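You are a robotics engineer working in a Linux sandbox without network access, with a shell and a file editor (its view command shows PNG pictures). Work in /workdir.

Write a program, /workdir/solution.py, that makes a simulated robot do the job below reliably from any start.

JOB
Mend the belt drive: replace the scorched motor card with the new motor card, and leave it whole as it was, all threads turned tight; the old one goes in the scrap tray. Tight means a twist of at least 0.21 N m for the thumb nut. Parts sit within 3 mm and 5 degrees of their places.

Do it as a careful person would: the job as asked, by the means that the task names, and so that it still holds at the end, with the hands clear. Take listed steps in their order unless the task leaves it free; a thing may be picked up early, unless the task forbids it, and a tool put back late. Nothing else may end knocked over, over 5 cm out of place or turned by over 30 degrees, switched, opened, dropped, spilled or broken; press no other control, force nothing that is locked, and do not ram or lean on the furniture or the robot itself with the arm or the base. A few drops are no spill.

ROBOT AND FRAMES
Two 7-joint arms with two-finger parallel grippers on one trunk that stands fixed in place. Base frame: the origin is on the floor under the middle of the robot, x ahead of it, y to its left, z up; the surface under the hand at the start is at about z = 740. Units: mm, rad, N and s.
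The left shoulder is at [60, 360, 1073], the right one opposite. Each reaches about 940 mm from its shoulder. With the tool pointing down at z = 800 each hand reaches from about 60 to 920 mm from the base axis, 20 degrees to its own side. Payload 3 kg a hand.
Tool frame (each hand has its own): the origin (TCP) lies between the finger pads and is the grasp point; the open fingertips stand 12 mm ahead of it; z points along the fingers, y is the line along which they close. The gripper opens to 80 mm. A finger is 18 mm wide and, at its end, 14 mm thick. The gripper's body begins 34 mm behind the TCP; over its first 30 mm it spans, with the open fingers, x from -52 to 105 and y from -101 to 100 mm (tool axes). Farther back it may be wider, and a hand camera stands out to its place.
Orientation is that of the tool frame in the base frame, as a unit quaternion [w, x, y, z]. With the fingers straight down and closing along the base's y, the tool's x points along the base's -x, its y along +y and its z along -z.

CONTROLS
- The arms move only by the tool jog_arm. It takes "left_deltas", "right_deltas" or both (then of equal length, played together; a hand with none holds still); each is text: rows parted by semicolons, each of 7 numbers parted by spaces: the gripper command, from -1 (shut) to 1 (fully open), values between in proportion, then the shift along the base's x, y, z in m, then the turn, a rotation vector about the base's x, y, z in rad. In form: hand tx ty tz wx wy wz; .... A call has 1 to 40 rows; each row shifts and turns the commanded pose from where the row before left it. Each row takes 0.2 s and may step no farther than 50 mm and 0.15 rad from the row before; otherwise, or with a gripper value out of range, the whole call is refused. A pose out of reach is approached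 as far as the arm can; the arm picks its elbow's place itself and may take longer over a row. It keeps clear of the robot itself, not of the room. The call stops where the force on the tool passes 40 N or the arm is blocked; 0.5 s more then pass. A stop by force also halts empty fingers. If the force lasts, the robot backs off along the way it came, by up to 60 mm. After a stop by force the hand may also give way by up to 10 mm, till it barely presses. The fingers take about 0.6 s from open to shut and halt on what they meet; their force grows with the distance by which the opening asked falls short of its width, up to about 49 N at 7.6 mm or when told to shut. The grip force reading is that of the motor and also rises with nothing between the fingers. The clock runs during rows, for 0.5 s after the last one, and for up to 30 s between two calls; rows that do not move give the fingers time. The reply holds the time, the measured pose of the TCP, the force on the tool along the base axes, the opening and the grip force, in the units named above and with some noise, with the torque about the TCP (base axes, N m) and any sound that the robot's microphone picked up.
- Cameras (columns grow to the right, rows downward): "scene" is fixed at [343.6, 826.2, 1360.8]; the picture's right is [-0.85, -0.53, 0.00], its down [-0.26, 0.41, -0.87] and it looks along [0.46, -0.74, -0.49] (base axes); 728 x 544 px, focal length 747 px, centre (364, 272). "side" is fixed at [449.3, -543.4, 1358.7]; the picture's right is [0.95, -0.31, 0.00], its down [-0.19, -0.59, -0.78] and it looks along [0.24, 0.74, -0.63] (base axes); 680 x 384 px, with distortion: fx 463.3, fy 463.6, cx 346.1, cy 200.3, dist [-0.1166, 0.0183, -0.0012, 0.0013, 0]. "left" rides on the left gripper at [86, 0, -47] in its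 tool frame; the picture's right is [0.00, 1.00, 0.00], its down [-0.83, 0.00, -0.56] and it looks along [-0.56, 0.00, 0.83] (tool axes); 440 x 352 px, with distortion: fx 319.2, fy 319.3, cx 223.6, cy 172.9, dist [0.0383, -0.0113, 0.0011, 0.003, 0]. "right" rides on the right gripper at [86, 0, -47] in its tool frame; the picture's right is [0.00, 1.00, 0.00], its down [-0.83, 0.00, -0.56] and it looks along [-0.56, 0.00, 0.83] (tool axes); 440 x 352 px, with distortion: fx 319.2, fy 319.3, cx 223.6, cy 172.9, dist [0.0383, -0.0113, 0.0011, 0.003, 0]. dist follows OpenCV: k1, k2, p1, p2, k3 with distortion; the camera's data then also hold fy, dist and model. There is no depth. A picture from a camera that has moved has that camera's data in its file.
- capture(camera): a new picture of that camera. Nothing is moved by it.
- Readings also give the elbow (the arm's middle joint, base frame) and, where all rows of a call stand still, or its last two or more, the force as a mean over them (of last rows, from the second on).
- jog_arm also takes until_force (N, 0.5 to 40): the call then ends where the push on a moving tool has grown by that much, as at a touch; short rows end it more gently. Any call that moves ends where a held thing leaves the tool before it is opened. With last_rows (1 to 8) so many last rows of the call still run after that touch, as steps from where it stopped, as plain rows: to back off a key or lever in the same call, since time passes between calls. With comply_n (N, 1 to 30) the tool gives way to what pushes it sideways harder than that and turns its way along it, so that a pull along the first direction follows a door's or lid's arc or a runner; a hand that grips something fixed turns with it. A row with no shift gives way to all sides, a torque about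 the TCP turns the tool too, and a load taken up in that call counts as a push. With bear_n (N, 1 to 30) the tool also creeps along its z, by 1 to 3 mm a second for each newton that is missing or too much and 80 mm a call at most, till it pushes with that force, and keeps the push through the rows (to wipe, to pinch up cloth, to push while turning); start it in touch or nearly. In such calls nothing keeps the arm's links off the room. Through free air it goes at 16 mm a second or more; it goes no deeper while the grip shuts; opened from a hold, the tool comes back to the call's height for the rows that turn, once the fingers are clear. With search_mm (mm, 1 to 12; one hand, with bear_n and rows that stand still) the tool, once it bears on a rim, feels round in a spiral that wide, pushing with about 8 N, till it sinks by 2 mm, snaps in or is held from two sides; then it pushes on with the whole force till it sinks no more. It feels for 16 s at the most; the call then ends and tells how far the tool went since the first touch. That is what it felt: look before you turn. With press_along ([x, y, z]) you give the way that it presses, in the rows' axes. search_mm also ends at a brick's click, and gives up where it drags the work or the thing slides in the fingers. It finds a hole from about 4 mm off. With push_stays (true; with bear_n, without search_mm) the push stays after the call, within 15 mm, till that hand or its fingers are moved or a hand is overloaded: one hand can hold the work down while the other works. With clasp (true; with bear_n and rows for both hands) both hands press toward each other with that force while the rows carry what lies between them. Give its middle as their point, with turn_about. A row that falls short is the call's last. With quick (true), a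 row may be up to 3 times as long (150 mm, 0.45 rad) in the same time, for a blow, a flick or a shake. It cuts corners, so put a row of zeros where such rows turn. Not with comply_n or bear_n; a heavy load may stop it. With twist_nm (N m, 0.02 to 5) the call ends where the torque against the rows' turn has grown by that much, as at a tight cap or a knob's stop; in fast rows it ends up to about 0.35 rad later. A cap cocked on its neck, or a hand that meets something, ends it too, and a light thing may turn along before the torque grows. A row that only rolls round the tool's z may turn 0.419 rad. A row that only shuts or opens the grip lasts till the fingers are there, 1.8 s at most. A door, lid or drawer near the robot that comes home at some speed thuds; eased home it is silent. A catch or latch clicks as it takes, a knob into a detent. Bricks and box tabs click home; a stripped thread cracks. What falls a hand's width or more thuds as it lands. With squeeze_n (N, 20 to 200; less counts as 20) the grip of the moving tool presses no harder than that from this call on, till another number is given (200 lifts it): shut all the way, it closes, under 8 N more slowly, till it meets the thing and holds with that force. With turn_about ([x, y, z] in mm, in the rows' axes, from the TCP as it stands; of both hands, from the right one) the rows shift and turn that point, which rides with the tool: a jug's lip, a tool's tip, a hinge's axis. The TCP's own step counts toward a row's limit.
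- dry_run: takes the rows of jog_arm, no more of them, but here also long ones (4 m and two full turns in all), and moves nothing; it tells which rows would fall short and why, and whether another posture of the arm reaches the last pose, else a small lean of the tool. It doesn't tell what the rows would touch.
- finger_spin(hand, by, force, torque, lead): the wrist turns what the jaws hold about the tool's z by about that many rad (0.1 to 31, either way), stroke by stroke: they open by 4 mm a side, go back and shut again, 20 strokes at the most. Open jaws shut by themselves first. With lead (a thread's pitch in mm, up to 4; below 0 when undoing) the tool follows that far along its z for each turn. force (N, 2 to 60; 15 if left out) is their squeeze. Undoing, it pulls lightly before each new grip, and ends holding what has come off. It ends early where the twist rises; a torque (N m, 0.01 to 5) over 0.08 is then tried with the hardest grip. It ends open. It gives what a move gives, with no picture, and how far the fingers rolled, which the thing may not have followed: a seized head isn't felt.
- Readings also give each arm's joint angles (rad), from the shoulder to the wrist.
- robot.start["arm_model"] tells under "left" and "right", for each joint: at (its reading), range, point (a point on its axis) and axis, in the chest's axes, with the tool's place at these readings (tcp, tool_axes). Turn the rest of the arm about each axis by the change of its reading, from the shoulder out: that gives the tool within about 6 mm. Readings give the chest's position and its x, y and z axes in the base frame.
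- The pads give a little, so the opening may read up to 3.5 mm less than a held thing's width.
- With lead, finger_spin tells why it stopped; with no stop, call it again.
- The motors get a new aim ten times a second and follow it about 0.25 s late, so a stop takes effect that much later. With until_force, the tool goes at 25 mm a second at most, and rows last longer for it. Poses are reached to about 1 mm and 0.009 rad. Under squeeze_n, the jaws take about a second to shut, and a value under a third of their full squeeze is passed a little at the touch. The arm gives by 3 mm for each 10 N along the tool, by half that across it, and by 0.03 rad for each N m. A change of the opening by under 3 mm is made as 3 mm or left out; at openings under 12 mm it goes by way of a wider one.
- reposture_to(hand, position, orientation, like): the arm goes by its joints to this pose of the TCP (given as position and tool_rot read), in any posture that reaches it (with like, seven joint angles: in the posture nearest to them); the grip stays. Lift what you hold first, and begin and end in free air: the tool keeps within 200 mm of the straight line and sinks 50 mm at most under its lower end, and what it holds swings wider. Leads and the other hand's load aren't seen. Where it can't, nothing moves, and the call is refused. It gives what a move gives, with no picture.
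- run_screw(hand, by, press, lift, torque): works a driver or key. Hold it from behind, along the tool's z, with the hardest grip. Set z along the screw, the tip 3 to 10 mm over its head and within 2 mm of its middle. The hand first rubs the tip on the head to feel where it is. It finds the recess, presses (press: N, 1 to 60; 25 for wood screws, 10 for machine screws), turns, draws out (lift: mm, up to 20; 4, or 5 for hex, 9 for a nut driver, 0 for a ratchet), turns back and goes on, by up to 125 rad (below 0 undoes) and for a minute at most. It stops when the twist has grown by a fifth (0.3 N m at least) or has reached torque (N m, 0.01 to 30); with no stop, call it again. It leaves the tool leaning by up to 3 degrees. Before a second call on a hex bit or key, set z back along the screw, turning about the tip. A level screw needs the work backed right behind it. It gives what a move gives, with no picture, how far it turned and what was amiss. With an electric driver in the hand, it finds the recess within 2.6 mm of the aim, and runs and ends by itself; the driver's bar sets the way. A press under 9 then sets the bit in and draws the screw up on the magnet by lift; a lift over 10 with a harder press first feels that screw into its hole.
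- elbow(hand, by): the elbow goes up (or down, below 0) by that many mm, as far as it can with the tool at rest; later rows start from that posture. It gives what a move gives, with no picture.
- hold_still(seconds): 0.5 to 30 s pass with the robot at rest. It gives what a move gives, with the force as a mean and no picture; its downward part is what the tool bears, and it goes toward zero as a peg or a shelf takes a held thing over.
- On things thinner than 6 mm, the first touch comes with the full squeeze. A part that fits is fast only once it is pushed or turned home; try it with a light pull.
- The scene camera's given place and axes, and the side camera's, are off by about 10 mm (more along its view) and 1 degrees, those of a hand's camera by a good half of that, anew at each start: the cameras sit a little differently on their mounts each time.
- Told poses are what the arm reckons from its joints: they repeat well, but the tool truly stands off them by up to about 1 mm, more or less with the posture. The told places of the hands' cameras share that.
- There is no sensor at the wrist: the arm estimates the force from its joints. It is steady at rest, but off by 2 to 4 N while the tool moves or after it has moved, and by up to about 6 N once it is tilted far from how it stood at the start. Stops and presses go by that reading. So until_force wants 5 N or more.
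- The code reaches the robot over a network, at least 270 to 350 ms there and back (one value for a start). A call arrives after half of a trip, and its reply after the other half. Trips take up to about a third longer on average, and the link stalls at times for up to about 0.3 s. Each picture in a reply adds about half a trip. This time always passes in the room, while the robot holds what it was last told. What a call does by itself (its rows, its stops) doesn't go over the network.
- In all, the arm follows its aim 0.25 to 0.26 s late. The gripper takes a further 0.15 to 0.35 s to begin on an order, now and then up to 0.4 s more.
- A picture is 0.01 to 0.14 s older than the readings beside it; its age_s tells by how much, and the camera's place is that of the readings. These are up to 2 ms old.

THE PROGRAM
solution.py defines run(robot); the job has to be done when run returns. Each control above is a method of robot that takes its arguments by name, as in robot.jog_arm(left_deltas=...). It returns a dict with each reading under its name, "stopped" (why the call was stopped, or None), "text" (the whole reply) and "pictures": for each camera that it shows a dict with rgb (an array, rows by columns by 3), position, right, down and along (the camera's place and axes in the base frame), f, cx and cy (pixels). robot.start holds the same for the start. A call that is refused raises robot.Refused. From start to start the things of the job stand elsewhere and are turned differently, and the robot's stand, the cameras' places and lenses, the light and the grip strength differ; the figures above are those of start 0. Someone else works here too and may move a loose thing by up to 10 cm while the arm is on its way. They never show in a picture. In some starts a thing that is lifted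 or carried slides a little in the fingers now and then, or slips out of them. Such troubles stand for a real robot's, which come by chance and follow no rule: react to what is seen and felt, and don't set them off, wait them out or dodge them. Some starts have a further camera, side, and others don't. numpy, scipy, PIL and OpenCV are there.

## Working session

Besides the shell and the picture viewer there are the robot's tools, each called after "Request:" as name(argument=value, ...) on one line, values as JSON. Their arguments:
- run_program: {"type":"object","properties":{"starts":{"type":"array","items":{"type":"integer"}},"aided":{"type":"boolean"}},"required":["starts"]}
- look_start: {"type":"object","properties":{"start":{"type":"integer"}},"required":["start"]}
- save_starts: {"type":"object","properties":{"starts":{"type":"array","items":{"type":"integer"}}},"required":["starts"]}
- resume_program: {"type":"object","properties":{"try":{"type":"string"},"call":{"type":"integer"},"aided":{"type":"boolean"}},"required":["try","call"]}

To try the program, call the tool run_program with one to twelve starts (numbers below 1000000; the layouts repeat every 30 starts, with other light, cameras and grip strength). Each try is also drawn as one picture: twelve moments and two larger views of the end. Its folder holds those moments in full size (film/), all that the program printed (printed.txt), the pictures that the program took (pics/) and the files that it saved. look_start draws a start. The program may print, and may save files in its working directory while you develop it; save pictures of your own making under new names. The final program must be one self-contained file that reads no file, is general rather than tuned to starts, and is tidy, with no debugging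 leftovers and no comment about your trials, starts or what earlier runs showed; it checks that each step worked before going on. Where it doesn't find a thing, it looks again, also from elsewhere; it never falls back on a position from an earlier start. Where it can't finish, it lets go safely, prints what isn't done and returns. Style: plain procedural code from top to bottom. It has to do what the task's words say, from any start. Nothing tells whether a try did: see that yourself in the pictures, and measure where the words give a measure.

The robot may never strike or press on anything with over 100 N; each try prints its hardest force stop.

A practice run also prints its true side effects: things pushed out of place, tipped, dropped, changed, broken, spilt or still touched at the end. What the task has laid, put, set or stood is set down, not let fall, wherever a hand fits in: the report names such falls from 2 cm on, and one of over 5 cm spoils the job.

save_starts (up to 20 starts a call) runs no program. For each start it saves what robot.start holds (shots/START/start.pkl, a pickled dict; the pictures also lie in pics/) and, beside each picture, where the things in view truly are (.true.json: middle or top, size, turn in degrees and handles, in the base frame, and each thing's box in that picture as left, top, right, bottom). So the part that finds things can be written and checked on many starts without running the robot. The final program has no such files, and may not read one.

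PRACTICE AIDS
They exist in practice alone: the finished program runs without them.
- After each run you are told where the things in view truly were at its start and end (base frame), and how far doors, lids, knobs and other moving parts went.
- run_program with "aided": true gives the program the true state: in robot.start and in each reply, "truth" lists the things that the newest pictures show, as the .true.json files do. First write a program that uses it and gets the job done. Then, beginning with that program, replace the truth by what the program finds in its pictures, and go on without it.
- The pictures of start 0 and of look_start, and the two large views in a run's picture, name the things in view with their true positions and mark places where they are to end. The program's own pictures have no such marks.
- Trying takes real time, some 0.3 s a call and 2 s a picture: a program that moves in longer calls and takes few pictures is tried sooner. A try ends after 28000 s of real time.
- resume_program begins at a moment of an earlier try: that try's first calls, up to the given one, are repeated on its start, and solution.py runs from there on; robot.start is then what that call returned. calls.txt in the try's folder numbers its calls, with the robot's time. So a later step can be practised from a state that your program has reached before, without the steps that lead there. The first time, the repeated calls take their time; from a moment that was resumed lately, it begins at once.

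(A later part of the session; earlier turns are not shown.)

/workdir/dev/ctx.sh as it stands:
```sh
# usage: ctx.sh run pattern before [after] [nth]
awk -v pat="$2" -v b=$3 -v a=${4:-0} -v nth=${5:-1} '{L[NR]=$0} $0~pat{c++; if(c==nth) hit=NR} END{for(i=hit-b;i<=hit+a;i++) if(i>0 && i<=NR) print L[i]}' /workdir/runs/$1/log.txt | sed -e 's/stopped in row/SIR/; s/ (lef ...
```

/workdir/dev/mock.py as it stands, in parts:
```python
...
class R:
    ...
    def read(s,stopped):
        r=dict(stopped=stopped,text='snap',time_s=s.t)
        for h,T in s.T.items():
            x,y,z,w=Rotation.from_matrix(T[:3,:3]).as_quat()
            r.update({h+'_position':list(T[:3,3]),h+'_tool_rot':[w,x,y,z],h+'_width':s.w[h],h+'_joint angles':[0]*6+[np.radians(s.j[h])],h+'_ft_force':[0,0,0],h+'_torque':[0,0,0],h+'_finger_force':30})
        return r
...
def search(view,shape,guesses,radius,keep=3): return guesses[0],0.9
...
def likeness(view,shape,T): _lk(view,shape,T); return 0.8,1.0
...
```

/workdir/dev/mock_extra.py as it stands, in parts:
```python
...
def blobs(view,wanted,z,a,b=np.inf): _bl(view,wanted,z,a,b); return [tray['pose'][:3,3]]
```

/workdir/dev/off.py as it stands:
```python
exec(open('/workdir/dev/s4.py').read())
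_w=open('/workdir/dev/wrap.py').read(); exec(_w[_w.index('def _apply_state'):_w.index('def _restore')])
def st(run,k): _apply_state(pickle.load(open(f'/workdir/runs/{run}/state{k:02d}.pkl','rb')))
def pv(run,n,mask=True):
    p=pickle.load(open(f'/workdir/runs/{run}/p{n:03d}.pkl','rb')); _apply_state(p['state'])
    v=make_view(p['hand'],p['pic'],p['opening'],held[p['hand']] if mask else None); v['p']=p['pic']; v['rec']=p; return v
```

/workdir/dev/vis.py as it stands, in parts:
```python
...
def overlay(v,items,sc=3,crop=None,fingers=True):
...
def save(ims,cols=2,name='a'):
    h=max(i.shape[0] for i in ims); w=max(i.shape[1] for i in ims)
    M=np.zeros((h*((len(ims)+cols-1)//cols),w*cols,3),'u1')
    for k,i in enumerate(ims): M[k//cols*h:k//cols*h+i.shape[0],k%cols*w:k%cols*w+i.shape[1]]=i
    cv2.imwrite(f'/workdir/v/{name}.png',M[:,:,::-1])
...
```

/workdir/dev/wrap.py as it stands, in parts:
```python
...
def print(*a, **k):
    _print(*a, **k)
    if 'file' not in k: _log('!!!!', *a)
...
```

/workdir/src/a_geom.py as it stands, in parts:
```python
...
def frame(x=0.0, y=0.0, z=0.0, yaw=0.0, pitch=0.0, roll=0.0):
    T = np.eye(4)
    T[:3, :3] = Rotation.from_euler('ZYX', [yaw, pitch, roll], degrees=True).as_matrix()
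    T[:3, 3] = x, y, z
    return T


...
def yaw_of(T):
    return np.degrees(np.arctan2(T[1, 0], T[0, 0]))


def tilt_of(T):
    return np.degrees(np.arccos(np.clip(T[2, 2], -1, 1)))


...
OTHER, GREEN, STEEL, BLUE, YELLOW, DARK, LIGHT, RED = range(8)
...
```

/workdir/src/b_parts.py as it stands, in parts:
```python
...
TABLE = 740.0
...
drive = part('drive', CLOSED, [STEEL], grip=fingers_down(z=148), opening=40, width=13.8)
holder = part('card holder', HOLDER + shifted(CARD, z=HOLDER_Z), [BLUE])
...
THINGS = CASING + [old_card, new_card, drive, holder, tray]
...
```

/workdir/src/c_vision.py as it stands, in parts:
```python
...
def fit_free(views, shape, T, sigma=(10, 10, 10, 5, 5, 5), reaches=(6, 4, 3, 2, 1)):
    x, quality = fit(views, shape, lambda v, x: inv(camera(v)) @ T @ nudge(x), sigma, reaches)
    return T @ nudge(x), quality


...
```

```bash
cd /workdir; sh dev/ctx.sh 021_start36 'not in the tray' 14 22; echo; sh dev/ctx.sh 021_start45 'not in the tray' 8 18
```

```text
     TRUE scrap [767.0, -132.0, 744.0] -5.0 None None
     TRUE scrap tray [767.0, -132.0, 752.0] -5.0 0 [740.0, 765.0]
#402 PIC 105 right measure_grasp<lay_in_tray<scrap_old_card
   grasp scorched card [0.13 0.   0.12 0.   0.01 0.  ] ['0.16', '0.68', '0.77', '0.84'] (717.8 -151.6 915.9|-162.3 0.0 -0.2)
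     TRUE scorched motor card [718.0, -152.0, 952.0] -162.0 0 [916.0, 988.0]
#403 r go<travel<lay_in_tray [767.1, -127.1, 834.8] y174 l27 e 0.6 -0.4 -0.0|0.2 0.2 -0.3 F 1 -1 2 Tz -0.1 w 9.5 38.7 j-154 ['hardest press of base, trunk or arm so far: 41 N']
#404 r feel<lay_in_tray<scrap_old_card [767.5, -126.9, 804.6] y174 l27 e 0.4 0.2 1.8|0.2 -0.1 -0.0 F 0 -0 4 Tz -0.03 w 9.5 38.9 j-154 ['hardest press of base, trunk or arm so far: 
#405 r lay_in_tray<scrap_old_card [767.3, -127.1, 804.2] y174 l27 e -0.2 -0.2 -0.4|0.1 -0.0 0.0 F 1 0 1 Tz -0.04 w 79.4 0.0 j-154 ['hardest press of base, trunk or arm so far: 41 N
#406 r go<lay_in_tray<scrap_old_card [760.8, -139.1, 829.7] y174 l27 e -0.7 0.1 -1.6|-0.5 -0.2 -0.1 F 2 2 -1 Tz -0.06 w 79.4 0.0 j-154 ['hardest press of base, trunk or arm so far:
#407 r go<travel<inspect [734.0, -141.5, 937.0] y18 l10 e 0.5 0.4 -0.4|-0.0 -0.1 -0.3 F 0 1 -0 Tz -0.12 w 79.4 0.1 j3 ['hardest press of base, trunk or arm so far: 41 N']
#408 PIC 106 right inspect<look_over<scrap_old_card
   recognise scrap tray True (766.4 -131.5 740.0|-3.6 0.0 0.0) edge 0.81 like 0.50 share 1.00
     TRUE scrap [767.0, -132.0, 744.0] -5.0 None None
     TRUE scrap tray [767.0, -132.0, 752.0] -5.0 0 [740.0, 765.0]
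!!!! Setback: the scorched card is not in the tray.
#409 r go<travel<look_round [715.8, -132.5, 1006.6] y20 l10 e -0.6 -0.7 -0.0|0.0 -0.3 0.4 F 2 -0 -2 Tz -0.19 w 79.4 0.0 j2 ['hardest press of base, trunk or arm so far: 41 N']
#410 PIC 107 right look_round<find_part<scrap_old_card
#411 r go<travel<look_round [733.7, -70.4, 1006.8] y-51 l10 e 0.0 0.6 0.2|0.3 0.0 -0.1 F 0 -2 -2 Tz -0.16 w 79.4 0.1 j69 ['hardest press of base, trunk or arm so far: 41 N']
#412 PIC 108 right look_round<find_part<scrap_old_card
#413 r go<travel<look_round [768.0, -168.9, 1007.0] y89 l10 e 0.3 -0.1 0.4|0.2 0.2 0.2 F 1 3 -0 Tz -0.12 w 79.4 0.2 j-65 ['hardest press of base, trunk or arm so far: 41 N']
#414 PIC 109 right look_round<find_part<scrap_old_card
   locate scorched card 3 3 0.04 (767.4 -76.5 741.1|-0.9 0.0 86.0)
     TRUE scorched motor card [768.0, -112.0, 747.0] -4.0 86 [740.0, 755.0]
   locate scorched card 3 8 0.34 (999.4 -99.6 788.4|20.3 -18.3 2.4)
     TRUE scorched motor card [768.0, -112.0, 747.0] -4.0 86 [740.0, 755.0]
#415 r go<travel<travel [399.7, -520.1, 1099.8] y-0 l0 e -0.3 -0.1 -0.2|0.1 -0.0 -0.2 F 2 2 -1 Tz -0.22 w 79.4 0.1 j-22 ['hardest press of base, trunk or arm so far: 41 N']
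#416 l go<travel<find_part [619.2, 0.4, 1150.0] y0 l10 e -0.8 0.4 0.0|0.2 -0.0 -0.0 F 2 -1 -0 Tz 0.07 w 80.2 0.1 j36 ['hardest press of base, trunk or arm so far: 41 N']
#417 PIC 110 left find_part<scrap_old_card
   locate scorched card 1 3 0.54 (783.3 318.3 740.0|86.6 0.0 0.0)
     TRUE scorched motor card [768.0, -112.0, 747.0] -4.0 86 [740.0, 755.0]
#418 l go<travel<look_round [729.1, 320.8, 1007.4] y-3 l10 e 0.8 -0.6 0.8|-0.2 -0.2 -0.1 F 1 -1 -1 Tz -0.05 w 80.2 0.1 j3 ['hardest press of base, trunk or arm so far: 41 N']
#419 PIC 111 left look_round<find_part<scrap_old_card
#420 l go<travel<look_round [761.3, 267.9, 1006.0] y67 l10 e -0.2 0.2 -0.6|-0.0 0.0 0.0 F 2 -0 1 Tz -0.1 w 80.2 0.1 j70 ['hardest press of base, trunk or arm so far: 41 N']
#421 PIC 112 left look_round<find_part<scrap_old_card
#422 l go<travel<look_round [767.3, 372.0, 1006.2] y-74 l10 e -0.1 1.0 -0.4|0.2 0.1 -0.3 F 2 -3 0 Tz -0.19 w 80.2 0.1 j-63 ['hardest press of base, trunk or arm so far: 41 N']
#423 PIC 113 left look_round<find_part<scrap_old_card
   locate scorched card 3 3 0.38 (765.5 316.4 760.3|107.8 -0.7 1.8)

#204 r feel<lay_in_tray<scrap_old_card [726.2, -110.0, 805.3] y199 l27 e 0.2 0.3 2.0|0.4 -0.2 0.1 F 1 2 2 Tz -0.2 w 9.6 36.0 j-161 
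#205 r lay_in_tray<scrap_old_card [726.2, -109.9, 803.3] y199 l27 e 0.0 0.1 -2.0|-0.3 -0.1 -0.0 F 3 -1 0 Tz -0.18 w 79.6 0.0 j-161 
#206 r go<lay_in_tray<scrap_old_card [725.5, -123.8, 832.9] y199 l27 e -0.4 -0.1 0.9|0.1 0.1 -0.2 F -0 1 0 Tz -0.28 w 79.6 0.2 j-162 
#207 r go<travel<inspect [694.6, -125.9, 937.6] y20 l10 e -0.0 -0.0 0.2|0.2 0.1 -0.3 F 2 1 2 Tz -0.2 w 79.6 0.0 j15 
#208 PIC 39 right inspect<look_over<scrap_old_card
   recognise scrap tray True (726.8 -113.8 740.0|-158.7 0.0 0.0) edge 0.82 like 0.44 share 1.00
     TRUE scrap [727.0, -115.0, 744.0] 21.0 None None
     TRUE scrap tray [727.0, -115.0, 752.0] 21.0 0 [740.0, 765.0]
!!!! Setback: the scorched card is not in the tray.
#209 r go<travel<look_round [669.8, -117.7, 1005.8] y22 l10 e 0.1 0.3 -0.8|0.1 0.1 0.6 F 2 -1 1 Tz -0.22 w 79.6 0.2 j13 
#210 PIC 40 right look_round<find_part<scrap_old_card
#211 r go<travel<look_round [683.7, -56.5, 1007.2] y-49 l10 e -0.6 0.0 0.6|-0.0 0.2 -0.5 F 2 -0 2 Tz -0.2 w 79.6 0.0 j80 
#212 PIC 41 right look_round<find_part<scrap_old_card
#213 r go<travel<look_round [723.2, -153.4, 1006.2] y92 l10 e 0.7 -0.6 -0.4|0.1 0.0 0.2 F 1 -1 0 Tz -0.05 w 79.6 0.0 j-54 
#214 PIC 42 right look_round<find_part<scrap_old_card
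   locate scorched card 3 3 0.53 (707.7 -62.5 743.7|23.2 -1.0 84.9)
     TRUE scorched motor card [722.0, -96.0, 747.0] 23.0 86 [740.0, 755.0]
   locate scorched card 3 8 0.39 (712.3 -75.4 740.4|16.8 0.0 22.0)
     TRUE scorched motor card [722.0, -96.0, 747.0] 23.0 86 [740.0, 755.0]
   rescue scorched card ('right', 'pinch', '(733.1 -122.1 757.8|113.4 -15.0 179.0)', 31.5, 'target', '(713.7 -80.2 745.1|21.3 0.0 86.0)', 'tool', '(737.4 -140.7 758.1|111.3 -16.1 1
#215 r go<travel<rescue [732.6, -121.9, 847.6] y-67 l15 e -0.5 0.2 -0.2|0.2 0.1 0.1 F 2 0 2 Tz -0.18 w 79.6 0.1 j85 
#216 r go<descend<rescue [733.7, -121.9, 817.9] y-67 l15 e 0.6 0.2 0.1|0.2 -0.1 -0.0 F 3 1 0 Tz -0.05 w 43.7 0.1 j85 
#217 r go<settle<descend [732.5, -122.1, 779.8] y-67 l15 e -0.6 -0.0 -0.0|-0.4 -0.2 0.1 F 0 2 1 Tz -0.1 w 43.7 0.2 j85 
#218 r feel<sink<descend [733.1, -122.2, 761.6] y-67 l15 e 0.6 -0.1 3.8|-0.0 0.2 -0.0 F 0 0 3 Tz -0.1 w 43.7 0.1 j85 ['SIR 15: FORCE
#219 r feel<sink<descend [733.1, -122.6, 761.6] y-67 l15 e 0.0 -0.4 3.8|0.2 0.0 -0.0 F 0 -1 3 Tz -0.1 w 43.7 0.4 j85 ['SIR 6: FORCE
!!!! Setback: the fingers did not get round the scorched card.
#220 r feel<recover [733.1, -122.3, 928.6] y-67 l15 e 0.0 0.3 -0.6|-0.1 -0.2 0.0 F 0 1 0 Tz -0.2 w 43.7 0.1 j86 
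```

```bash
cd /workdir; cat > dev/u1.py <<'E'
exec(open('/workdir/dev/off.py').read())
ims=[]
for run,n in (('021_start36',106),('021_start36',107),('021_start45',39),('021_start45',41)):
    v=pv(run,n); ims+= [v['p']['rgb'], PAL[v['colours']].astype(np.uint8)]
save(ims,4)
E
python dev/u1.py; cat dev/s4.py | head -30
```

```text
exec(open('/workdir/dev/s3.py').read())
def poly(im,solids,T,col):
    for s in solids:
        p=apply(T,s['corners']); q=(p[:,:2]-GRID[0,0,:2])/CELL*2
        cv2.polylines(im,[cv2.convexHull(np.round(q[:,::-1]).astype('i4'))],True,col,1)
def plan_all(s):
    t0=time.time()
    try: W=plan_work_spot()
    except Setback as e: print(s,e); W=None
    h=relief(standing(holder,tray)); im=np.stack([h*.9,bare*90+h*0,h*.9],-1).astype('u1'); im=cv2.resize(im,None,fx=2,fy=2,interpolation=cv2.INTER_NEAREST)
    poly(im,BASE,drive['pose'],(100,100,255))
    if W is not None:
        t1=time.time()-t0
        F=plan_fetch(grown(relief([(CLOSED,W)]+standing(tray)),12)); pinch=None if F is holder["pose"] else pinch_on_tab()
        lh,_,L,slant=plan_scrapping(W)
        sp32=plan_parking(W,F,L,[32]); sp=sp32 or plan_parking(W,F,L,[16,10])
        print(s,'W',W[:2,3],round(yaw_of(W)),'via',len(plan_carry(drive['pose'],W,standing(holder,tray)))-1,'drag %.0f'%gap(F,holder['pose'])[0],None if pinch is None else '%.0f'%np.linalg.norm(attitude('left',pinch)[0]),'slant',slant,lh,bool(sp32),''.join(p[0][0] for p in sp or []),'%.1fs'%t1)
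        poly(im,BASE,W,(255,255,255)); poly(im,HOLDER[:1],F,(0,255,255)); poly(im,HAND[:2],L,(255,128,0))
        if pinch is not None: poly(im,HAND[:2],F@pinch,(0,128,255))
        for t,(hh,g,T) in zip(PARKING_ORDER,sp or []): poly(im,t['shape']['solids'][:1],T,(255,255,0) if hh=='left' else (255,0,0))
    im=np.ascontiguousarray(im[::-1,::-1][60:350,40:740]); cv2.putText(im,str(s),(5,20),0,.7,(255,255,255),2)
    return im
if sys.argv[0].endswith('s4.py'):
  ims=[]
  for s in (31,32,33,34,35,37,38,41,42,51,52,59):
    run=f'013_start{s}'; bare[:]=0; strange[:]=0
    V=[lp(run,n) for n in (1,2,3,4)]
    drive['pose']=seek(V,Mc,[STEEL],840,9000)[0]; holder['pose']=seek(V,Mh,[BLUE],780,1500)[0]; tray['pose']=seek(V,Mt,[RED],752,6000)[0]
    for v in V: chart(v,[drive,holder,tray])
    ims.append(plan_all(s))
```

View /workdir/v/a.png

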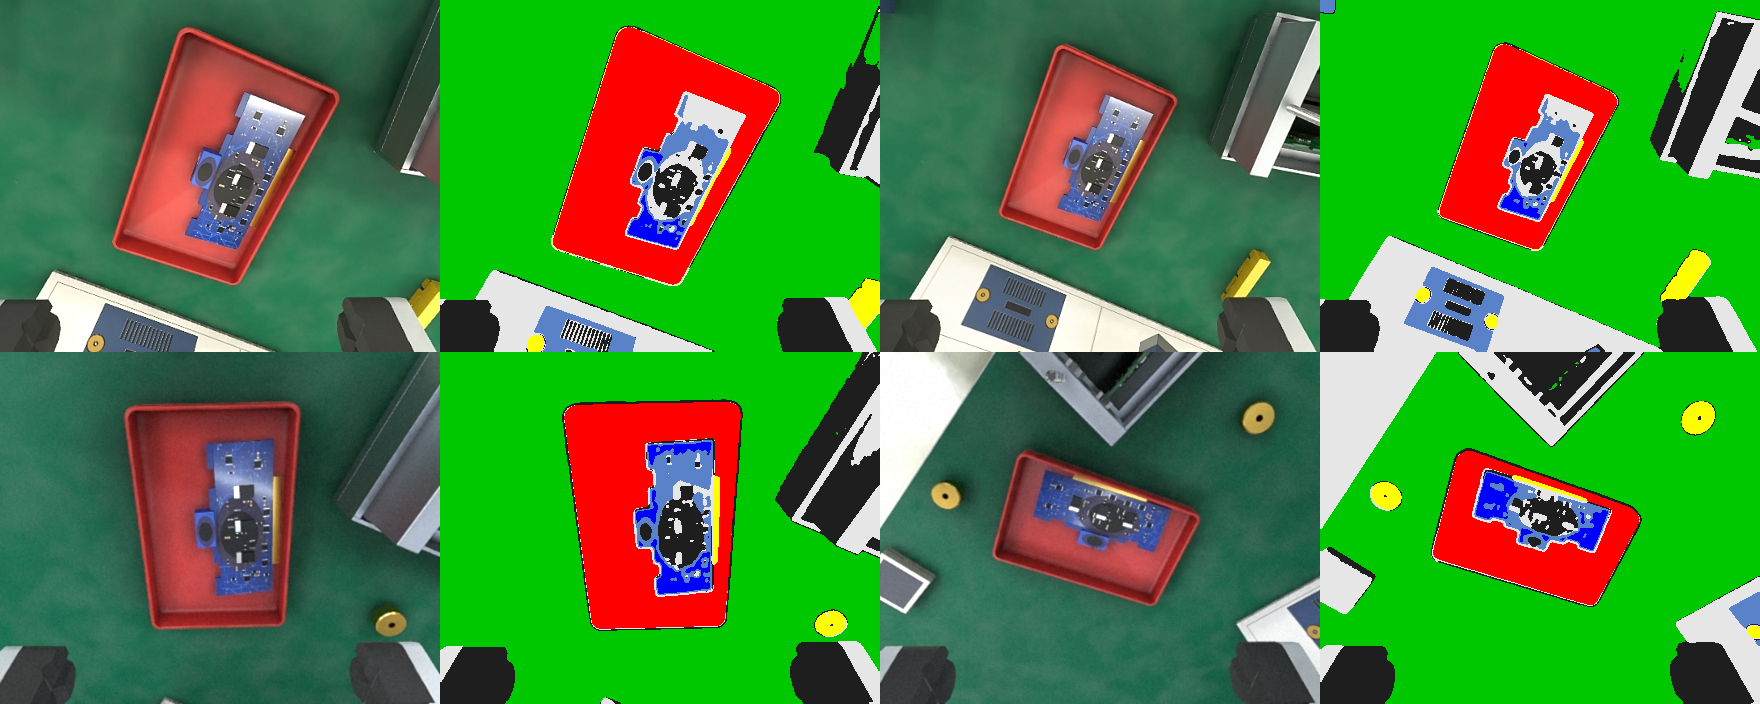

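```bash
cd /workdir; sh dev/ctx.sh 021_start48 'could not be calib' 14 0 1 150; sh dev/ctx.sh 021_start44 'could not be calib' 22 0 1 150; grep -h "  calibrate (" runs/021_start*/log.txt | awk '{print $NF}' | sort | tr '\n' ' '
```

```text
#38 r go<travel<calibrate_camera [629.8, 20.1, 975.7] y106 l10 e -0.5 -0.0 0.2|-0.1 -0.3 0.2 F -1 -0 2 Tz -0.06 w 79.9 0.0 j-59 
#39 PIC 13 right calibrate_camera<set_up
#40 r go<travel<find [573.0, 5.2, 1066.2] y35 l10 e 0.2 0.4 -0.5|0.1 0.1 -0.3 F -1 1 0 Tz 0.04 w 79.9 0.0 j3 
#41 PIC 14 right find<calibrate_camera<set_up
   seek drive True (627.3 45.1 740.0|-89.8 0.0 0.0)
#42 r go<travel<calibrate_camera [619.5, 24.4, 975.5] y71 l10 e -0.4 0.2 -0.0|-0.0 -0.1 0.1 F 0 -2 3 Tz 0.01 w 79.9 0.0 j-28 
#43 PIC 15 right calibrate_camera<set_up
#44 r go<travel<calibrate_camera [605.6, 44.6, 975.7] y0 l10 e 0.5 -0.3 0.2|0.1 -0.2 -0.3 F 1 -1 1 Tz -0.1 w 79.9 0.0 j34 
#45 PIC 16 right calibrate_camera<set_up
#46 r go<travel<calibrate_camera [643.0, 29.6, 975.7] y136 l10 e -0.1 -0.0 0.2|-0.1 -0.2 0.6 F 1 -0 1 Tz -0.08 w 79.9 0.0 j-87 
#47 PIC 17 right calibrate_camera<set_up
#48 r go<travel<find [575.6, 8.0, 1066.7] y35 l10 e -0.1 -0.3 0.0|0.1 -0.2 -0.4 F -0 -0 1 Tz -0.12 w 79.9 0.1 j3 
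#49 PIC 18 right find<calibrate_camera<set_up
   seek drive True (627.1 46.2 740.0|-89.8 0.0 0.0)
!!!! Setback: the right camera could not be calibrated.
#10 PIC 4 left survey
   seek drive True (750.7 151.5 740.0|-67.0 0.0 0.0)
   seek card holder True (908.2 297.8 740.0|-115.2 0.0 0.0)
   seek scrap tray True (794.4 -222.3 740.0|-56.9 0.0 0.0)
#11 l go<travel<calibrate_camera [729.5, 157.9, 975.2] y-17 l10 e 0.0 0.0 -0.3|-0.1 -0.1 -0.0 F -1 1 -1 Tz -0.14 w 80.0 0.1 j2 
#12 PIC 5 left calibrate_camera<survey
#13 l go<travel<calibrate_camera [737.2, 133.3, 976.3] y53 l10 e -0.2 -0.4 0.8|-0.1 0.3 0.1 F -1 0 -2 Tz 0.06 w 80.0 0.0 j65 
#14 PIC 6 left calibrate_camera<survey
#15 l go<travel<calibrate_camera [749.3, 173.7, 974.6] y-87 l10 e -0.2 0.1 -0.9|-0.0 0.0 -0.4 F -0 0 -2 Tz -0.08 w 80.0 0.0 j-61 
#16 PIC 7 left calibrate_camera<survey
#17 l go<travel<find [690.3, 169.9, 1066.4] y-16 l10 e 0.2 0.1 -0.3|-0.1 0.2 0.5 F -1 -0 0 Tz -0.07 w 80.0 0.0 j2 
#18 PIC 8 left find<calibrate_camera<survey
   seek drive True (752.8 144.4 740.0|-67.1 0.0 0.0)
#19 l go<travel<calibrate_camera [740.1, 162.0, 975.6] y-53 l10 e 0.8 0.1 0.1|-0.2 -0.2 -0.3 F 0 1 -1 Tz -0.01 w 80.0 0.1 j-30 
#20 PIC 9 left calibrate_camera<survey
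#21 l go<travel<calibrate_camera [731.4, 137.5, 975.8] y18 l10 e -0.3 -0.2 0.3|-0.0 -0.3 -0.0 F 0 1 -0 Tz -0.04 w 80.0 0.0 j33 
#22 PIC 10 left calibrate_camera<survey
#23 l go<travel<calibrate_camera [762.3, 163.9, 975.8] y-117 l10 e -0.7 -0.2 0.3|0.1 -0.0 0.1 F -0 -0 -1 Tz 0.05 w 80.0 0.1 j-88 
#24 PIC 11 left calibrate_camera<survey
#25 l go<travel<find [692.5, 163.6, 1067.3] y-17 l10 e 0.1 0.4 0.6|0.5 0.0 0.0 F 1 1 -2 Tz -0.17 w 80.0 0.0 j2 
#26 PIC 12 left find<calibrate_camera<survey
   seek drive True (752.5 145.1 740.0|-67.2 0.0 0.0)
!!!! Setback: the left camera could not be calibrated.
0.83 0.88 0.92 0.93 0.93 0.93 0.93 0.94 0.94 0.94 0.95 0.95 0.95 0.95 0.95 0.95 0.95 0.96 0.96 0.96 0.97 0.97 0.98 
```

```bash
cd /workdir; cat > dev/u2.py <<'E'
exec(open('/workdir/dev/off.py').read())
ims=[]
for run,ns in (('021_start48',(11,12,13,15,16,17)),('021_start44',(5,6,7,9,10,11))):
  for n in ns:
    v=pv(run,n)
    T0,q0=search(v,drive['shape'],[drive['pose']],30)
    T,q=fit_free([v],drive['shape'],T0)
    tr=[t for t in v['rec']['truth'] if 'chassis' in t['name']]
    print(run,n,'%.2f %.2f'%(q0,q),T0[:3,3].round(1),T[:3,3].round(1),'%.1f'%tilt_of(T),tr[0]['centre'])
    ims.append(overlay(v,[(drive['shape'],T)],1))
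save(ims,4)
E
python dev/u2.py
```

```text
021_start48 11 0.38 0.95 [632.3  40.5 740. ] [625.4  43.3 749.1] 0.2 [624.0, 42.0, 810.0]
021_start48 12 0.49 0.94 [627.   44.6 740. ] [626.4  41.8 748.7] 0.2 [624.0, 42.0, 810.0]
021_start48 13 0.49 0.95 [625.1  42.3 740. ] [623.6  42.5 748.8] 0.1 [624.0, 42.0, 810.0]
021_start48 15 0.50 0.37 [629.6  42.8 740. ] [636.1  43.1 741. ] 4.0 [624.0, 42.0, 810.0]
021_start48 16 0.52 0.97 [627.5  37.  740. ] [626.1  42.7 748.9] 0.3 [624.0, 42.0, 810.0]
021_start48 17 0.52 0.93 [622.9  39.6 740. ] [623.3  41.7 748.5] 0.2 [624.0, 42.0, 810.0]
021_start44 5 0.51 0.50 [754.1 144.8 740. ] [751.1 152.1 738.6] 3.9 [756.0, 147.0, 810.0]
021_start44 6 0.45 0.97 [753.  147.3 740. ] [755.4 144.7 727.8] 0.2 [756.0, 147.0, 810.0]
021_start44 7 0.40 0.89 [760.7 150.2 740. ] [754.6 147.2 728. ] 0.4 [756.0, 147.0, 810.0]
021_start44 9 0.37 0.55 [749.4 144.3 740. ] [750.7 144.1 729.4] 2.4 [756.0, 147.0, 810.0]
021_start44 10 0.43 0.96 [754.5 141.4 740. ] [754.8 145.  727.8] 0.3 [756.0, 147.0, 810.0]
021_start44 11 0.39 0.85 [757.4 145.9 740. ] [755.1 147.7 728. ] 0.5 [756.0, 147.0, 810.0]
```

View /workdir/v/a.png

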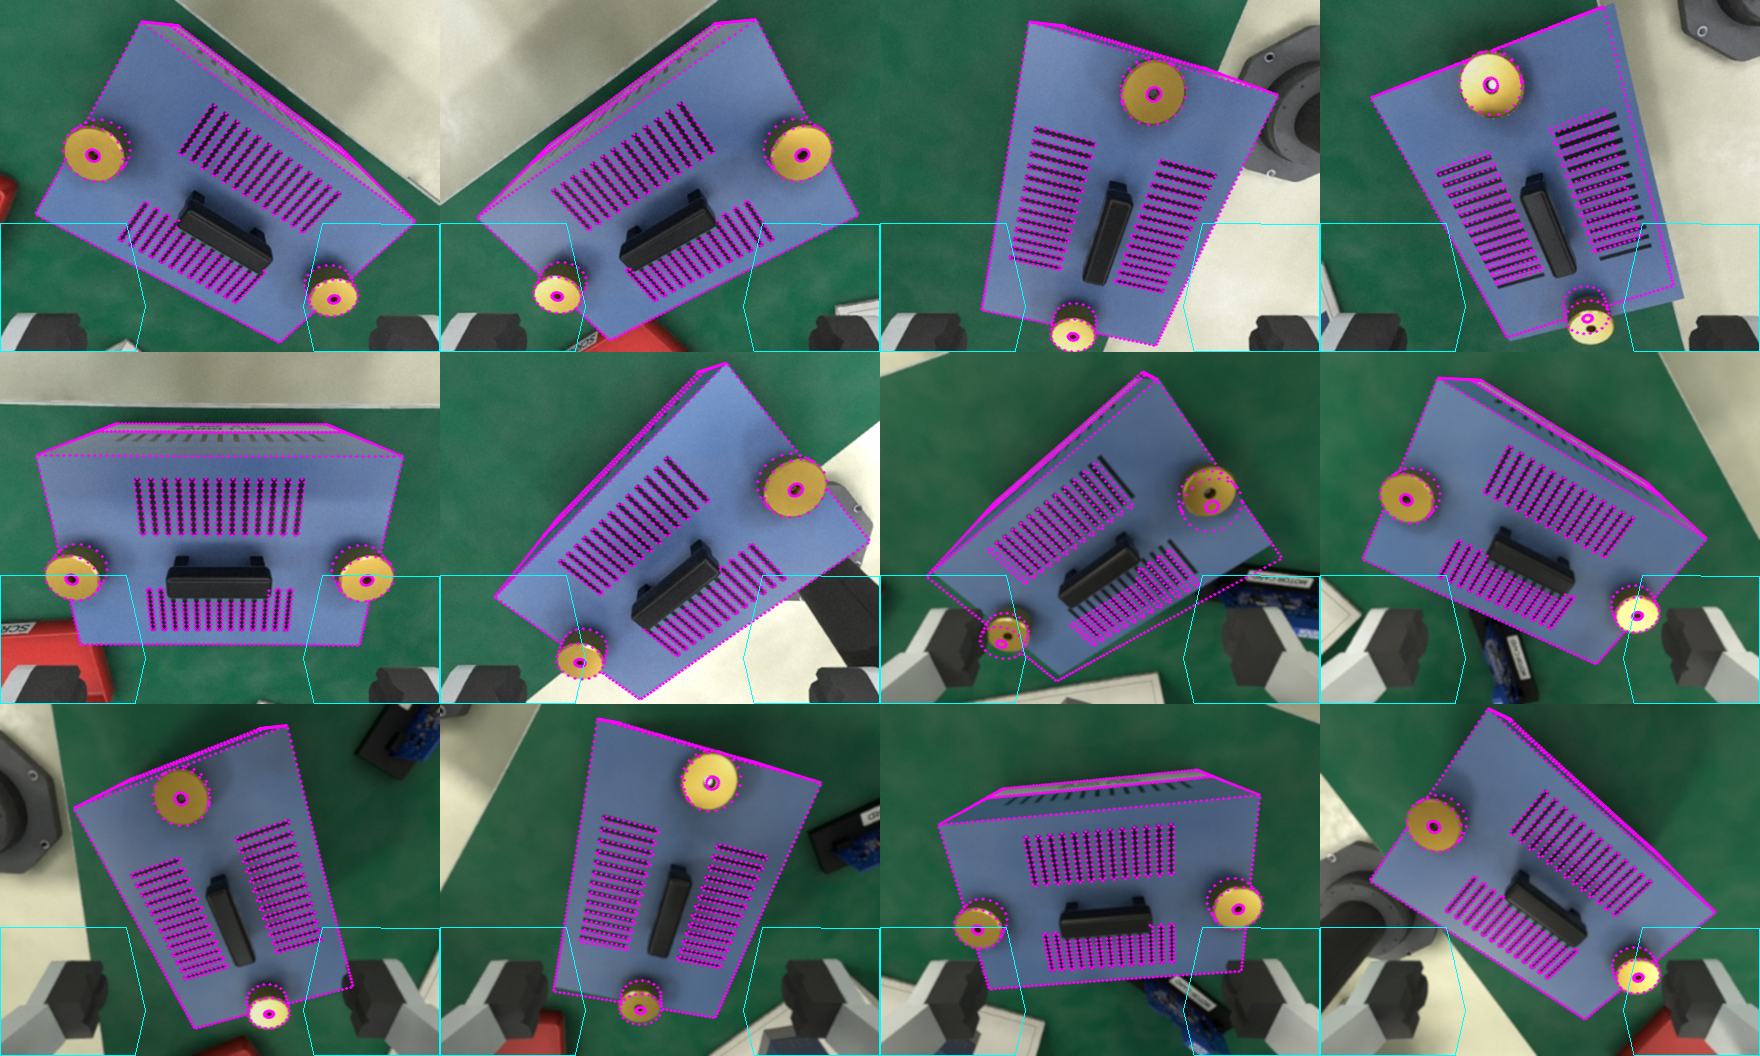

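```bash
cd /workdir; grep -n -E 'seek|!!!!|PIC' runs/021_start36/log.txt | head -60 | cut -c1-110 | awk '!/PIC/{print prev; print; next}{prev=$0}' | uniq | head -60; cat > dev/u3.py <<'E'
exec(open('/workdir/dev/off.py').read())
ims=[]
for n in (2,3,4,5,6,7,8,9):
    v=pv('021_start36',n)
    tr=[t for t in v['rec']['truth'] if 'holder' in t['name']]
    print(n,tr and (tr[0]['centre'],tr[0]['yaw']))
    ims+=[v['p']['rgb']] 
    if tr:
        T=frame(*tr[0]['centre'][:2],TABLE,tr[0]['yaw']); T,q=search(v,holder['shape'],[T,T@frame(yaw=180)],30); print('  ',q,T[:3,3],yaw_of(T),likeness(v,holder['shape'],T),len(blobs(v,[BLUE],780,0.2*160*48)),len(blobs(v,[BLUE,STEEL],780,0.2*160*48)))
save(ims,4)
E
python dev/u3.py
```

```text
11:#10 PIC 4 left survey
12:   seek drive True (666.1 108.8 740.0|-102.2 0.0 0.0)
11:#10 PIC 4 left survey
13:   seek card holder False None
15:#12 PIC 5 left find<survey
16:   seek card holder False None
18:#14 PIC 6 left find<survey
19:   seek card holder False None
22:#17 PIC 7 right find<survey
23:   seek card holder False None
25:#19 PIC 8 right find<survey
26:   seek card holder False None
28:#21 PIC 9 right find<survey
29:   seek card holder False None
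32:#24 PIC 10 left find<survey
33:   seek card holder False None
35:#26 PIC 11 left find<survey
36:   seek card holder False None
38:#28 PIC 12 left find<survey
39:   seek card holder False None
38:#28 PIC 12 left find<survey
40:!!!! Setback: the card holder is not to be seen.
50:#38 PIC 16 left survey
51:   seek drive True (670.7 121.3 740.0|-102.7 0.0 0.0)
50:#38 PIC 16 left survey
52:   seek card holder False None
54:#40 PIC 17 left find<survey
55:   seek card holder False None
57:#42 PIC 18 left find<survey
58:   seek card holder False None
61:#45 PIC 19 right find<survey
62:   seek card holder False None
64:#47 PIC 20 right find<survey
65:   seek card holder False None
67:#49 PIC 21 right find<survey
68:   seek card holder False None
71:#52 PIC 22 left find<survey
72:   seek card holder False None
74:#54 PIC 23 left find<survey
75:   seek card holder False None
77:#56 PIC 24 left find<survey
78:   seek card holder False None
77:#56 PIC 24 left find<survey
79:!!!! Setback: the card holder is not to be seen.
89:#66 PIC 28 left survey
90:   seek drive True (670.5 121.7 740.0|-102.8 0.0 0.0)
89:#66 PIC 28 left survey
91:   seek card holder True (775.3 340.8 740.0|-69.2 0.0 0.0)
89:#66 PIC 28 left survey
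92:   seek scrap tray True (770.4 -134.1 740.0|-2.4 0.0 0.0)
98:#72 PIC 31 left calibrate_camera<survey
100:   seek card holder True (768.5 328.7 740.0|-67.6 0.0 0.0)
98:#72 PIC 31 left calibrate_camera<survey
101:   seek scrap tray True (771.0 -135.0 740.0|-3.4 0.0 0.0)
2 []
3 ([772.0, 326.0, 752.0], -69.0)
   0.6898397481991618 [774.33 339.57 740.  ] -68.78885556774584 (np.float32(0.6350357), 1.0) 0 2
4 []
5 []
6 []
7 []
8 []
9 []
```

View /workdir/v/a.png

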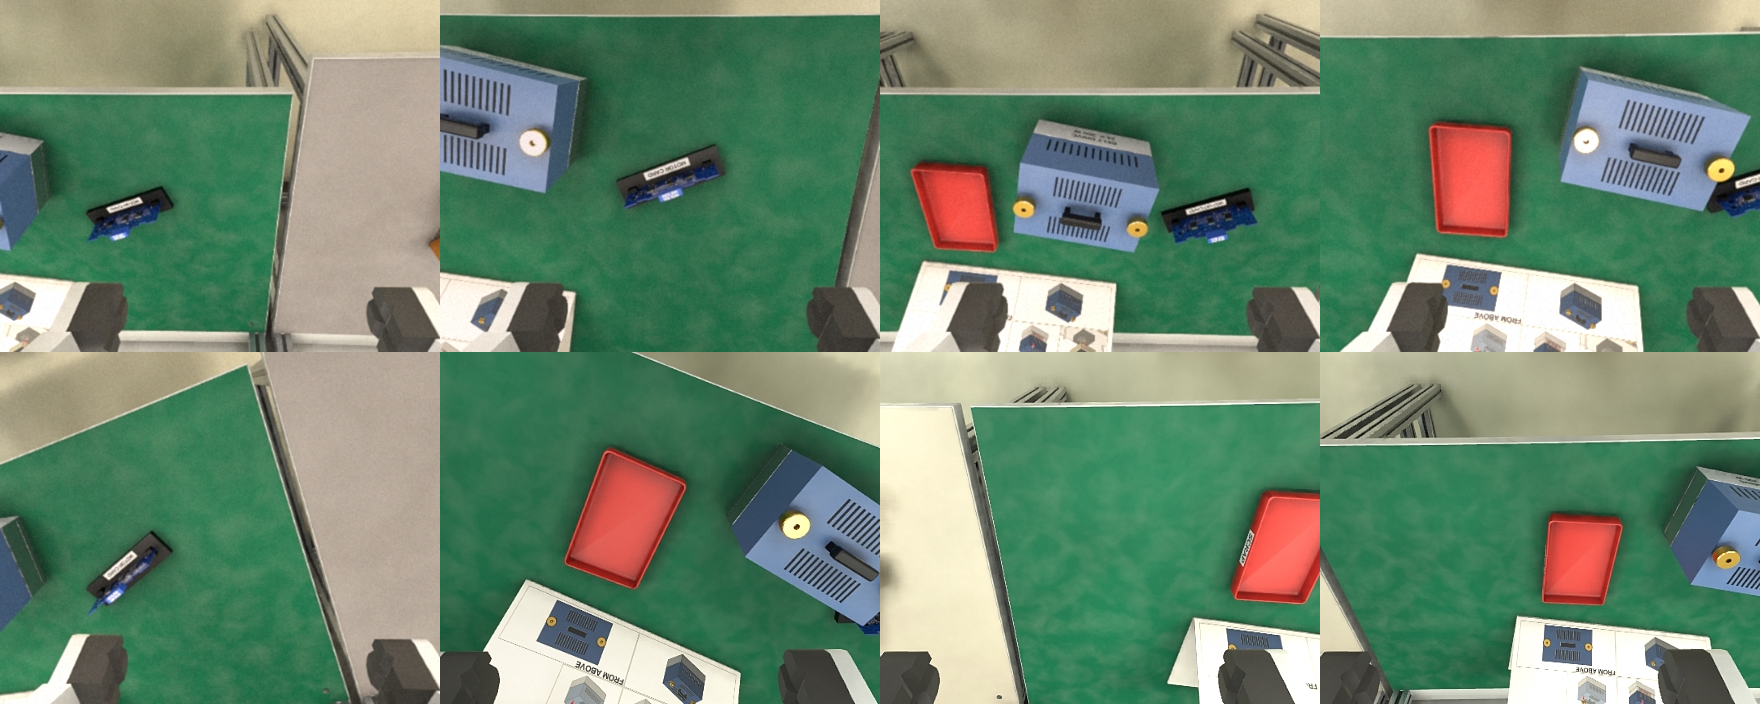

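```bash
cd /workdir; grep -n -E '!!!!' runs/021_start49/log.txt | cut -c1-100; sh dev/ctx.sh 021_start49 'did not get round' 26 22 1 170
```

```text
359:!!!! Setback: the card comb is no longer between the fingers.
381:!!!! Setback: the fingers did not get round the card comb.
394:!!!! Setback: the fingers did not get round the card comb.
402:!!!! Setback: the card comb cannot be taken where it lies.
418:!!!! Setback: the fingers did not get round the card comb.
431:!!!! Setback: the fingers did not get round the card comb.
439:!!!! Setback: the card comb cannot be taken where it lies.
455:!!!! Setback: the fingers did not get round the card comb.
460:!!!! Not done: refit the card comb; refit the card comb; refit the fan plate; refit the air filt
#240 l go<descend<reach_for [669.8, 502.0, 823.6] y-45 l22 e 1.0 0.6 0.6|-0.1 -0.1 0.0 F 0 -1 -0 Tz -0.02 w 18.6 0.0 j-52 
#241 l go<settle<descend [668.6, 501.1, 784.2] y-45 l22 e -0.2 -0.3 -0.8|-0.1 -0.1 0.0 F 0 1 0 Tz 0.03 w 18.6 0.0 j-52 
#242 l feel<sink<descend [668.4, 500.5, 763.4] y-45 l22 e -0.2 -0.6 0.4|0.0 0.0 -0.0 F -1 -1 -1 Tz 0.03 w 18.6 0.1 j-52 
#243 PIC 48 left descend<reach_for<pick
!!!! Setback: the card comb is no longer between the fingers.
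#244 l feel<recover [668.0, 501.4, 927.4] y-45 l22 e -0.4 0.9 -0.8|0.0 -0.0 0.0 F -0 -0 -2 Tz -0.01 w 18.6 0.1 j-53 
#245 l go<travel<find_part [622.3, 505.7, 935.0] y15 l10 e 0.2 -0.6 0.4|-0.2 0.0 -0.0 F 0 0 -1 Tz -0.01 w 80.0 0.1 j-10 
#246 PIC 49 left find_part<make_ready<refit
   recognise card comb False (655.5 515.0 740.0|44.7 0.0 0.0) edge 0.00 like -0.40 share 1.00
     TRUE card comb [595.0, 444.0, 749.0] 1.0 0 [740.0, 759.0]
     TRUE card comb [601.0, 512.0, 749.0] 44.0 0 [740.0, 759.0]
#247 l go<travel<look_round [602.0, 501.4, 980.0] y15 l10 e -0.2 0.3 -0.2|-0.2 -0.1 0.1 F 1 -1 -3 Tz 0.07 w 80.0 0.0 j-7 
#248 PIC 50 left look_round<find_part<make_ready
#249 l go<travel<look_round [650.0, 459.2, 980.1] y85 l10 e -0.3 -0.9 -0.1|0.0 0.4 0.1 F 0 -1 -2 Tz 0.13 w 80.0 0.1 j57 
#250 PIC 51 left look_round<find_part<make_ready
#251 l go<travel<look_round [624.4, 561.2, 980.3] y-55 l10 e 0.2 0.9 0.1|-0.0 0.4 -0.1 F 0 -1 -0 Tz 0.13 w 80.0 0.2 j-73 
#252 PIC 52 left look_round<find_part<make_ready
   locate card comb 3 6 0.87 (599.8 512.8 740.0|43.2 0.0 0.0)
     TRUE card comb [595.0, 444.0, 749.0] 1.0 0 [740.0, 759.0]
     TRUE card comb [601.0, 512.0, 749.0] 44.0 0 [740.0, 759.0]
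   rescue card comb ('left', 'pinch', '(624.5 486.6 754.0|133.2 0.0 180.0)', 13.2, 'target', '(656.0 516.0 740.0|45.0 0.0 0.0)', 'tool', '(681.5 490.5 754.0|135.0 0.0 180
#253 l go<travel<rescue [624.8, 486.1, 844.0] y-47 l0 e 0.3 -0.5 0.0|-0.2 -0.2 0.1 F 0 -0 -1 Tz 0.1 w 80.0 0.0 j-71 
#254 l go<descend<rescue [624.3, 487.1, 814.6] y-47 l0 e -0.2 0.5 0.6|0.3 -0.1 0.1 F 0 -2 -0 Tz 0.04 w 25.5 0.0 j-72 
#255 l go<settle<descend [624.5, 487.4, 775.4] y-47 l0 e -0.0 0.8 -0.6|-0.3 0.2 0.2 F 1 -1 -1 Tz 0.0 w 25.5 0.1 j-74 
#256 l feel<sink<descend [624.7, 486.6, 771.0] y-47 l0 e 0.2 -0.8 17.0|0.0 -0.0 -0.0 F 2 -0 -0 Tz 0.06 w 25.5 0.1 j-74 ['SIR 7: FORCE
#257 l feel<sink<descend [625.1, 486.5, 771.0] y-47 l0 e 0.4 -0.1 17.0|0.0 -0.0 0.0 F 1 -0 0 Tz 0.01 w 25.5 0.1 j-74 ['SIR 6: FORCE
!!!! Setback: the fingers did not get round the card comb.
#258 l feel<recover [624.1, 486.6, 930.3] y-47 l0 e -1.0 0.1 0.3|-0.0 -0.1 -0.1 F -1 1 -2 Tz 0.09 w 25.5 0.2 j-66 
#259 l go<travel<find_part [567.0, 503.5, 933.7] y16 l10 e 0.4 0.1 -0.9|-0.0 -0.2 -0.2 F 2 -1 -2 Tz 0.13 w 79.8 0.1 j-7 
#260 PIC 53 left find_part<make_ready<refit
   recognise card comb True (599.9 512.0 740.0|43.2 0.0 0.0) edge 0.97 like 0.99 share 1.00
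     TRUE card comb [595.0, 444.0, 749.0] 1.0 0 [740.0, 759.0]
     TRUE card comb [601.0, 512.0, 749.0] 44.0 0 [740.0, 759.0]
   rescue card comb ('left', 'pinch', '(612.9 498.2 755.9|133.2 -15.0 180.0)', 13.2, 'target', '(656.0 516.0 740.0|45.0 0.0 0.0)', 'tool', '(669.4 502.6 755.9|135.0 -15.0
#261 l go<travel<rescue [612.5, 498.0, 845.9] y-47 l15 e -0.4 -0.2 -0.0|0.3 0.0 0.2 F 0 -1 0 Tz 0.0 w 79.8 0.1 j-56 
#262 l go<descend<rescue [613.4, 497.5, 816.9] y-47 l15 e 0.5 -0.7 1.0|0.0 0.0 -0.2 F 1 -1 -0 Tz 0.13 w 24.9 0.1 j-57 
#263 l go<settle<descend [612.6, 498.5, 777.0] y-47 l15 e -0.3 0.3 -0.9|0.0 0.1 -0.2 F 2 -1 -1 Tz 0.09 w 24.9 0.1 j-57 
#264 l feel<sink<descend [613.1, 498.7, 772.9] y-47 l15 e 0.5 0.2 17.0|-0.1 -0.1 0.0 F 1 -1 0 Tz 0.05 w 24.9 0.4 j-57 ['SIR 6: FORCE
#265 l feel<sink<descend [613.5, 498.9, 772.9] y-47 l15 e 0.4 0.2 17.0|-0.0 -0.0 -0.0 F 1 -1 -0 Tz -0.01 w 24.9 0.1 j-57 ['SIR 6: FORCE
!!!! Setback: the fingers did not get round the card comb.
#266 l feel<recover [612.8, 498.9, 928.9] y-47 l15 e -0.7 0.0 -0.3|-0.0 -0.0 -0.0 F 2 0 -2 Tz 0.1 w 24.9 0.0 j-55 
#267 l go<travel<find_part [567.1, 503.0, 934.4] y16 l10 e 0.4 0.3 -0.2|0.1 -0.0 0.3 F 1 -0 -1 Tz 0.08 w 80.0 0.1 j-6 
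#268 PIC 54 left find_part<make_ready<refit
   recognise card comb True (599.8 512.2 740.0|43.2 0.0 0.0) edge 0.96 like 0.99 share 1.00
     TRUE card comb [595.0, 444.0, 749.0] 1.0 0 [740.0, 759.0]
     TRUE card comb [601.0, 512.0, 749.0] 44.0 0 [740.0, 759.0]
   rescue card comb None
!!!! Setback: the card comb cannot be taken where it lies.
#269 l go<travel<look_round [546.1, 496.9, 980.4] y16 l10 e -0.7 -0.3 0.2|0.1 -0.0 -0.2 F 1 -0 -0 Tz -0.07 w 80.0 0.2 j-2 
```

```bash
cd /workdir; cat > dev/u4.py <<'E'
exec(open('/workdir/dev/off.py').read())
v=pv('021_start49',52)
for t in THINGS: print(t['name'],t['on'] and t['on']['name'],t['pose'] is not None and (t['pose'][:3,3].round(0),round(yaw_of(t['pose']))),t['fallen'])
save([v['p']['rgb'],pv('021_start49',48)['p']['rgb'],pv('021_start49',47)['p']['rgb']],3)
E
python dev/u4.py; grep -n -E 'TRUE card comb|STEP' runs/021_start49/log.txt | awk '{$1=""; print}' | uniq | sed -n 8,40p | cut -c1-90
```

```text
thumb nut None (array([585., 253., 740.]), 0) False
thumb nut None (array([584., 348., 740.]), 0) False
cover None (array([789., 180., 740.]), -136) False
air filter None (array([777., 479., 740.]), -135) False
fan plate None (array([ 620., -253.,  740.]), -90) False
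card comb None (array([596., 443., 740.]), 0) False
card comb None (array([655., 515., 740.]), 45) False
scorched card None (array([ 794., -177.,  740.]), 19) True
new card drive (array([621.,  39., 740.]), -94) False
drive None (array([621.,  38., 740.]), -94) False
card holder None (array([730., 357., 740.]), -83) False
scrap tray None (array([ 789., -161.,  740.]), -161) False
 STEP 7 park air filter t=332 call=117
 STEP 8 park fan plate t=363 call=133
 STEP 9 park card comb t=404 call=150
 TRUE card comb [624.0, 80.0, 915.0] -94.0 0 [906.0, 925.0]
 TRUE card comb [619.0, -3.0, 814.0] -93.0 0 [804.0, 823.0]
 TRUE card comb [596.0, 444.0, 915.0] 1.0 0 [906.0, 925.0]
 STEP 10 park card comb t=447 call=169
 TRUE card comb [619.0, -3.0, 915.0] -94.0 0 [906.0, 925.0]
 TRUE card comb [595.0, 444.0, 749.0] 1.0 0 [740.0, 759.0]
 TRUE card comb [656.0, 516.0, 915.0] 46.0 0 [905.0, 924.0]
 STEP 11 scrap_old_card t=482 call=185
 STEP 12 fit_new_card t=533 call=204
 STEP 13 refit card comb t=601 call=233
 TRUE card comb [595.0, 444.0, 749.0] 1.0 0 [740.0, 759.0]
 TRUE card comb [656.0, 515.0, 749.0] 46.0 0 [740.0, 759.0]
 TRUE card comb [595.0, 444.0, 749.0] 1.0 0 [740.0, 759.0]
 TRUE card comb [656.0, 515.0, 749.0] 46.0 0 [740.0, 759.0]
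 TRUE card comb [595.0, 444.0, 749.0] 1.0 0 [740.0, 759.0]
 TRUE card comb [601.0, 512.0, 749.0] 44.0 0 [740.0, 759.0]
 TRUE card comb [595.0, 444.0, 749.0] 1.0 0 [740.0, 759.0]
 TRUE card comb [601.0, 512.0, 749.0] 44.0 0 [740.0, 759.0]
 TRUE card comb [595.0, 444.0, 749.0] 1.0 0 [740.0, 759.0]
 TRUE card comb [601.0, 512.0, 749.0] 44.0 0 [740.0, 759.0]
 TRUE card comb [595.0, 444.0, 749.0] 1.0 0 [740.0, 759.0]
 TRUE card comb [601.0, 512.0, 749.0] 44.0 0 [740.0, 759.0]
 TRUE card comb [595.0, 444.0, 749.0] 1.0 0 [740.0, 759.0]
 TRUE card comb [601.0, 512.0, 749.0] 44.0 0 [740.0, 759.0]
 TRUE card comb [595.0, 444.0, 749.0] 1.0 0 [740.0, 759.0]
 TRUE card comb [601.0, 512.0, 749.0] 44.0 0 [740.0, 759.0]
 TRUE card comb [595.0, 444.0, 749.0] 1.0 0 [740.0, 759.0]
 TRUE card comb [601.0, 512.0, 749.0] 44.0 0 [740.0, 759.0]
 TRUE card comb [595.0, 444.0, 749.0] 1.0 0 [740.0, 759.0]
 TRUE card comb [601.0, 512.0, 749.0] 44.0 0 [740.0, 759.0]
```

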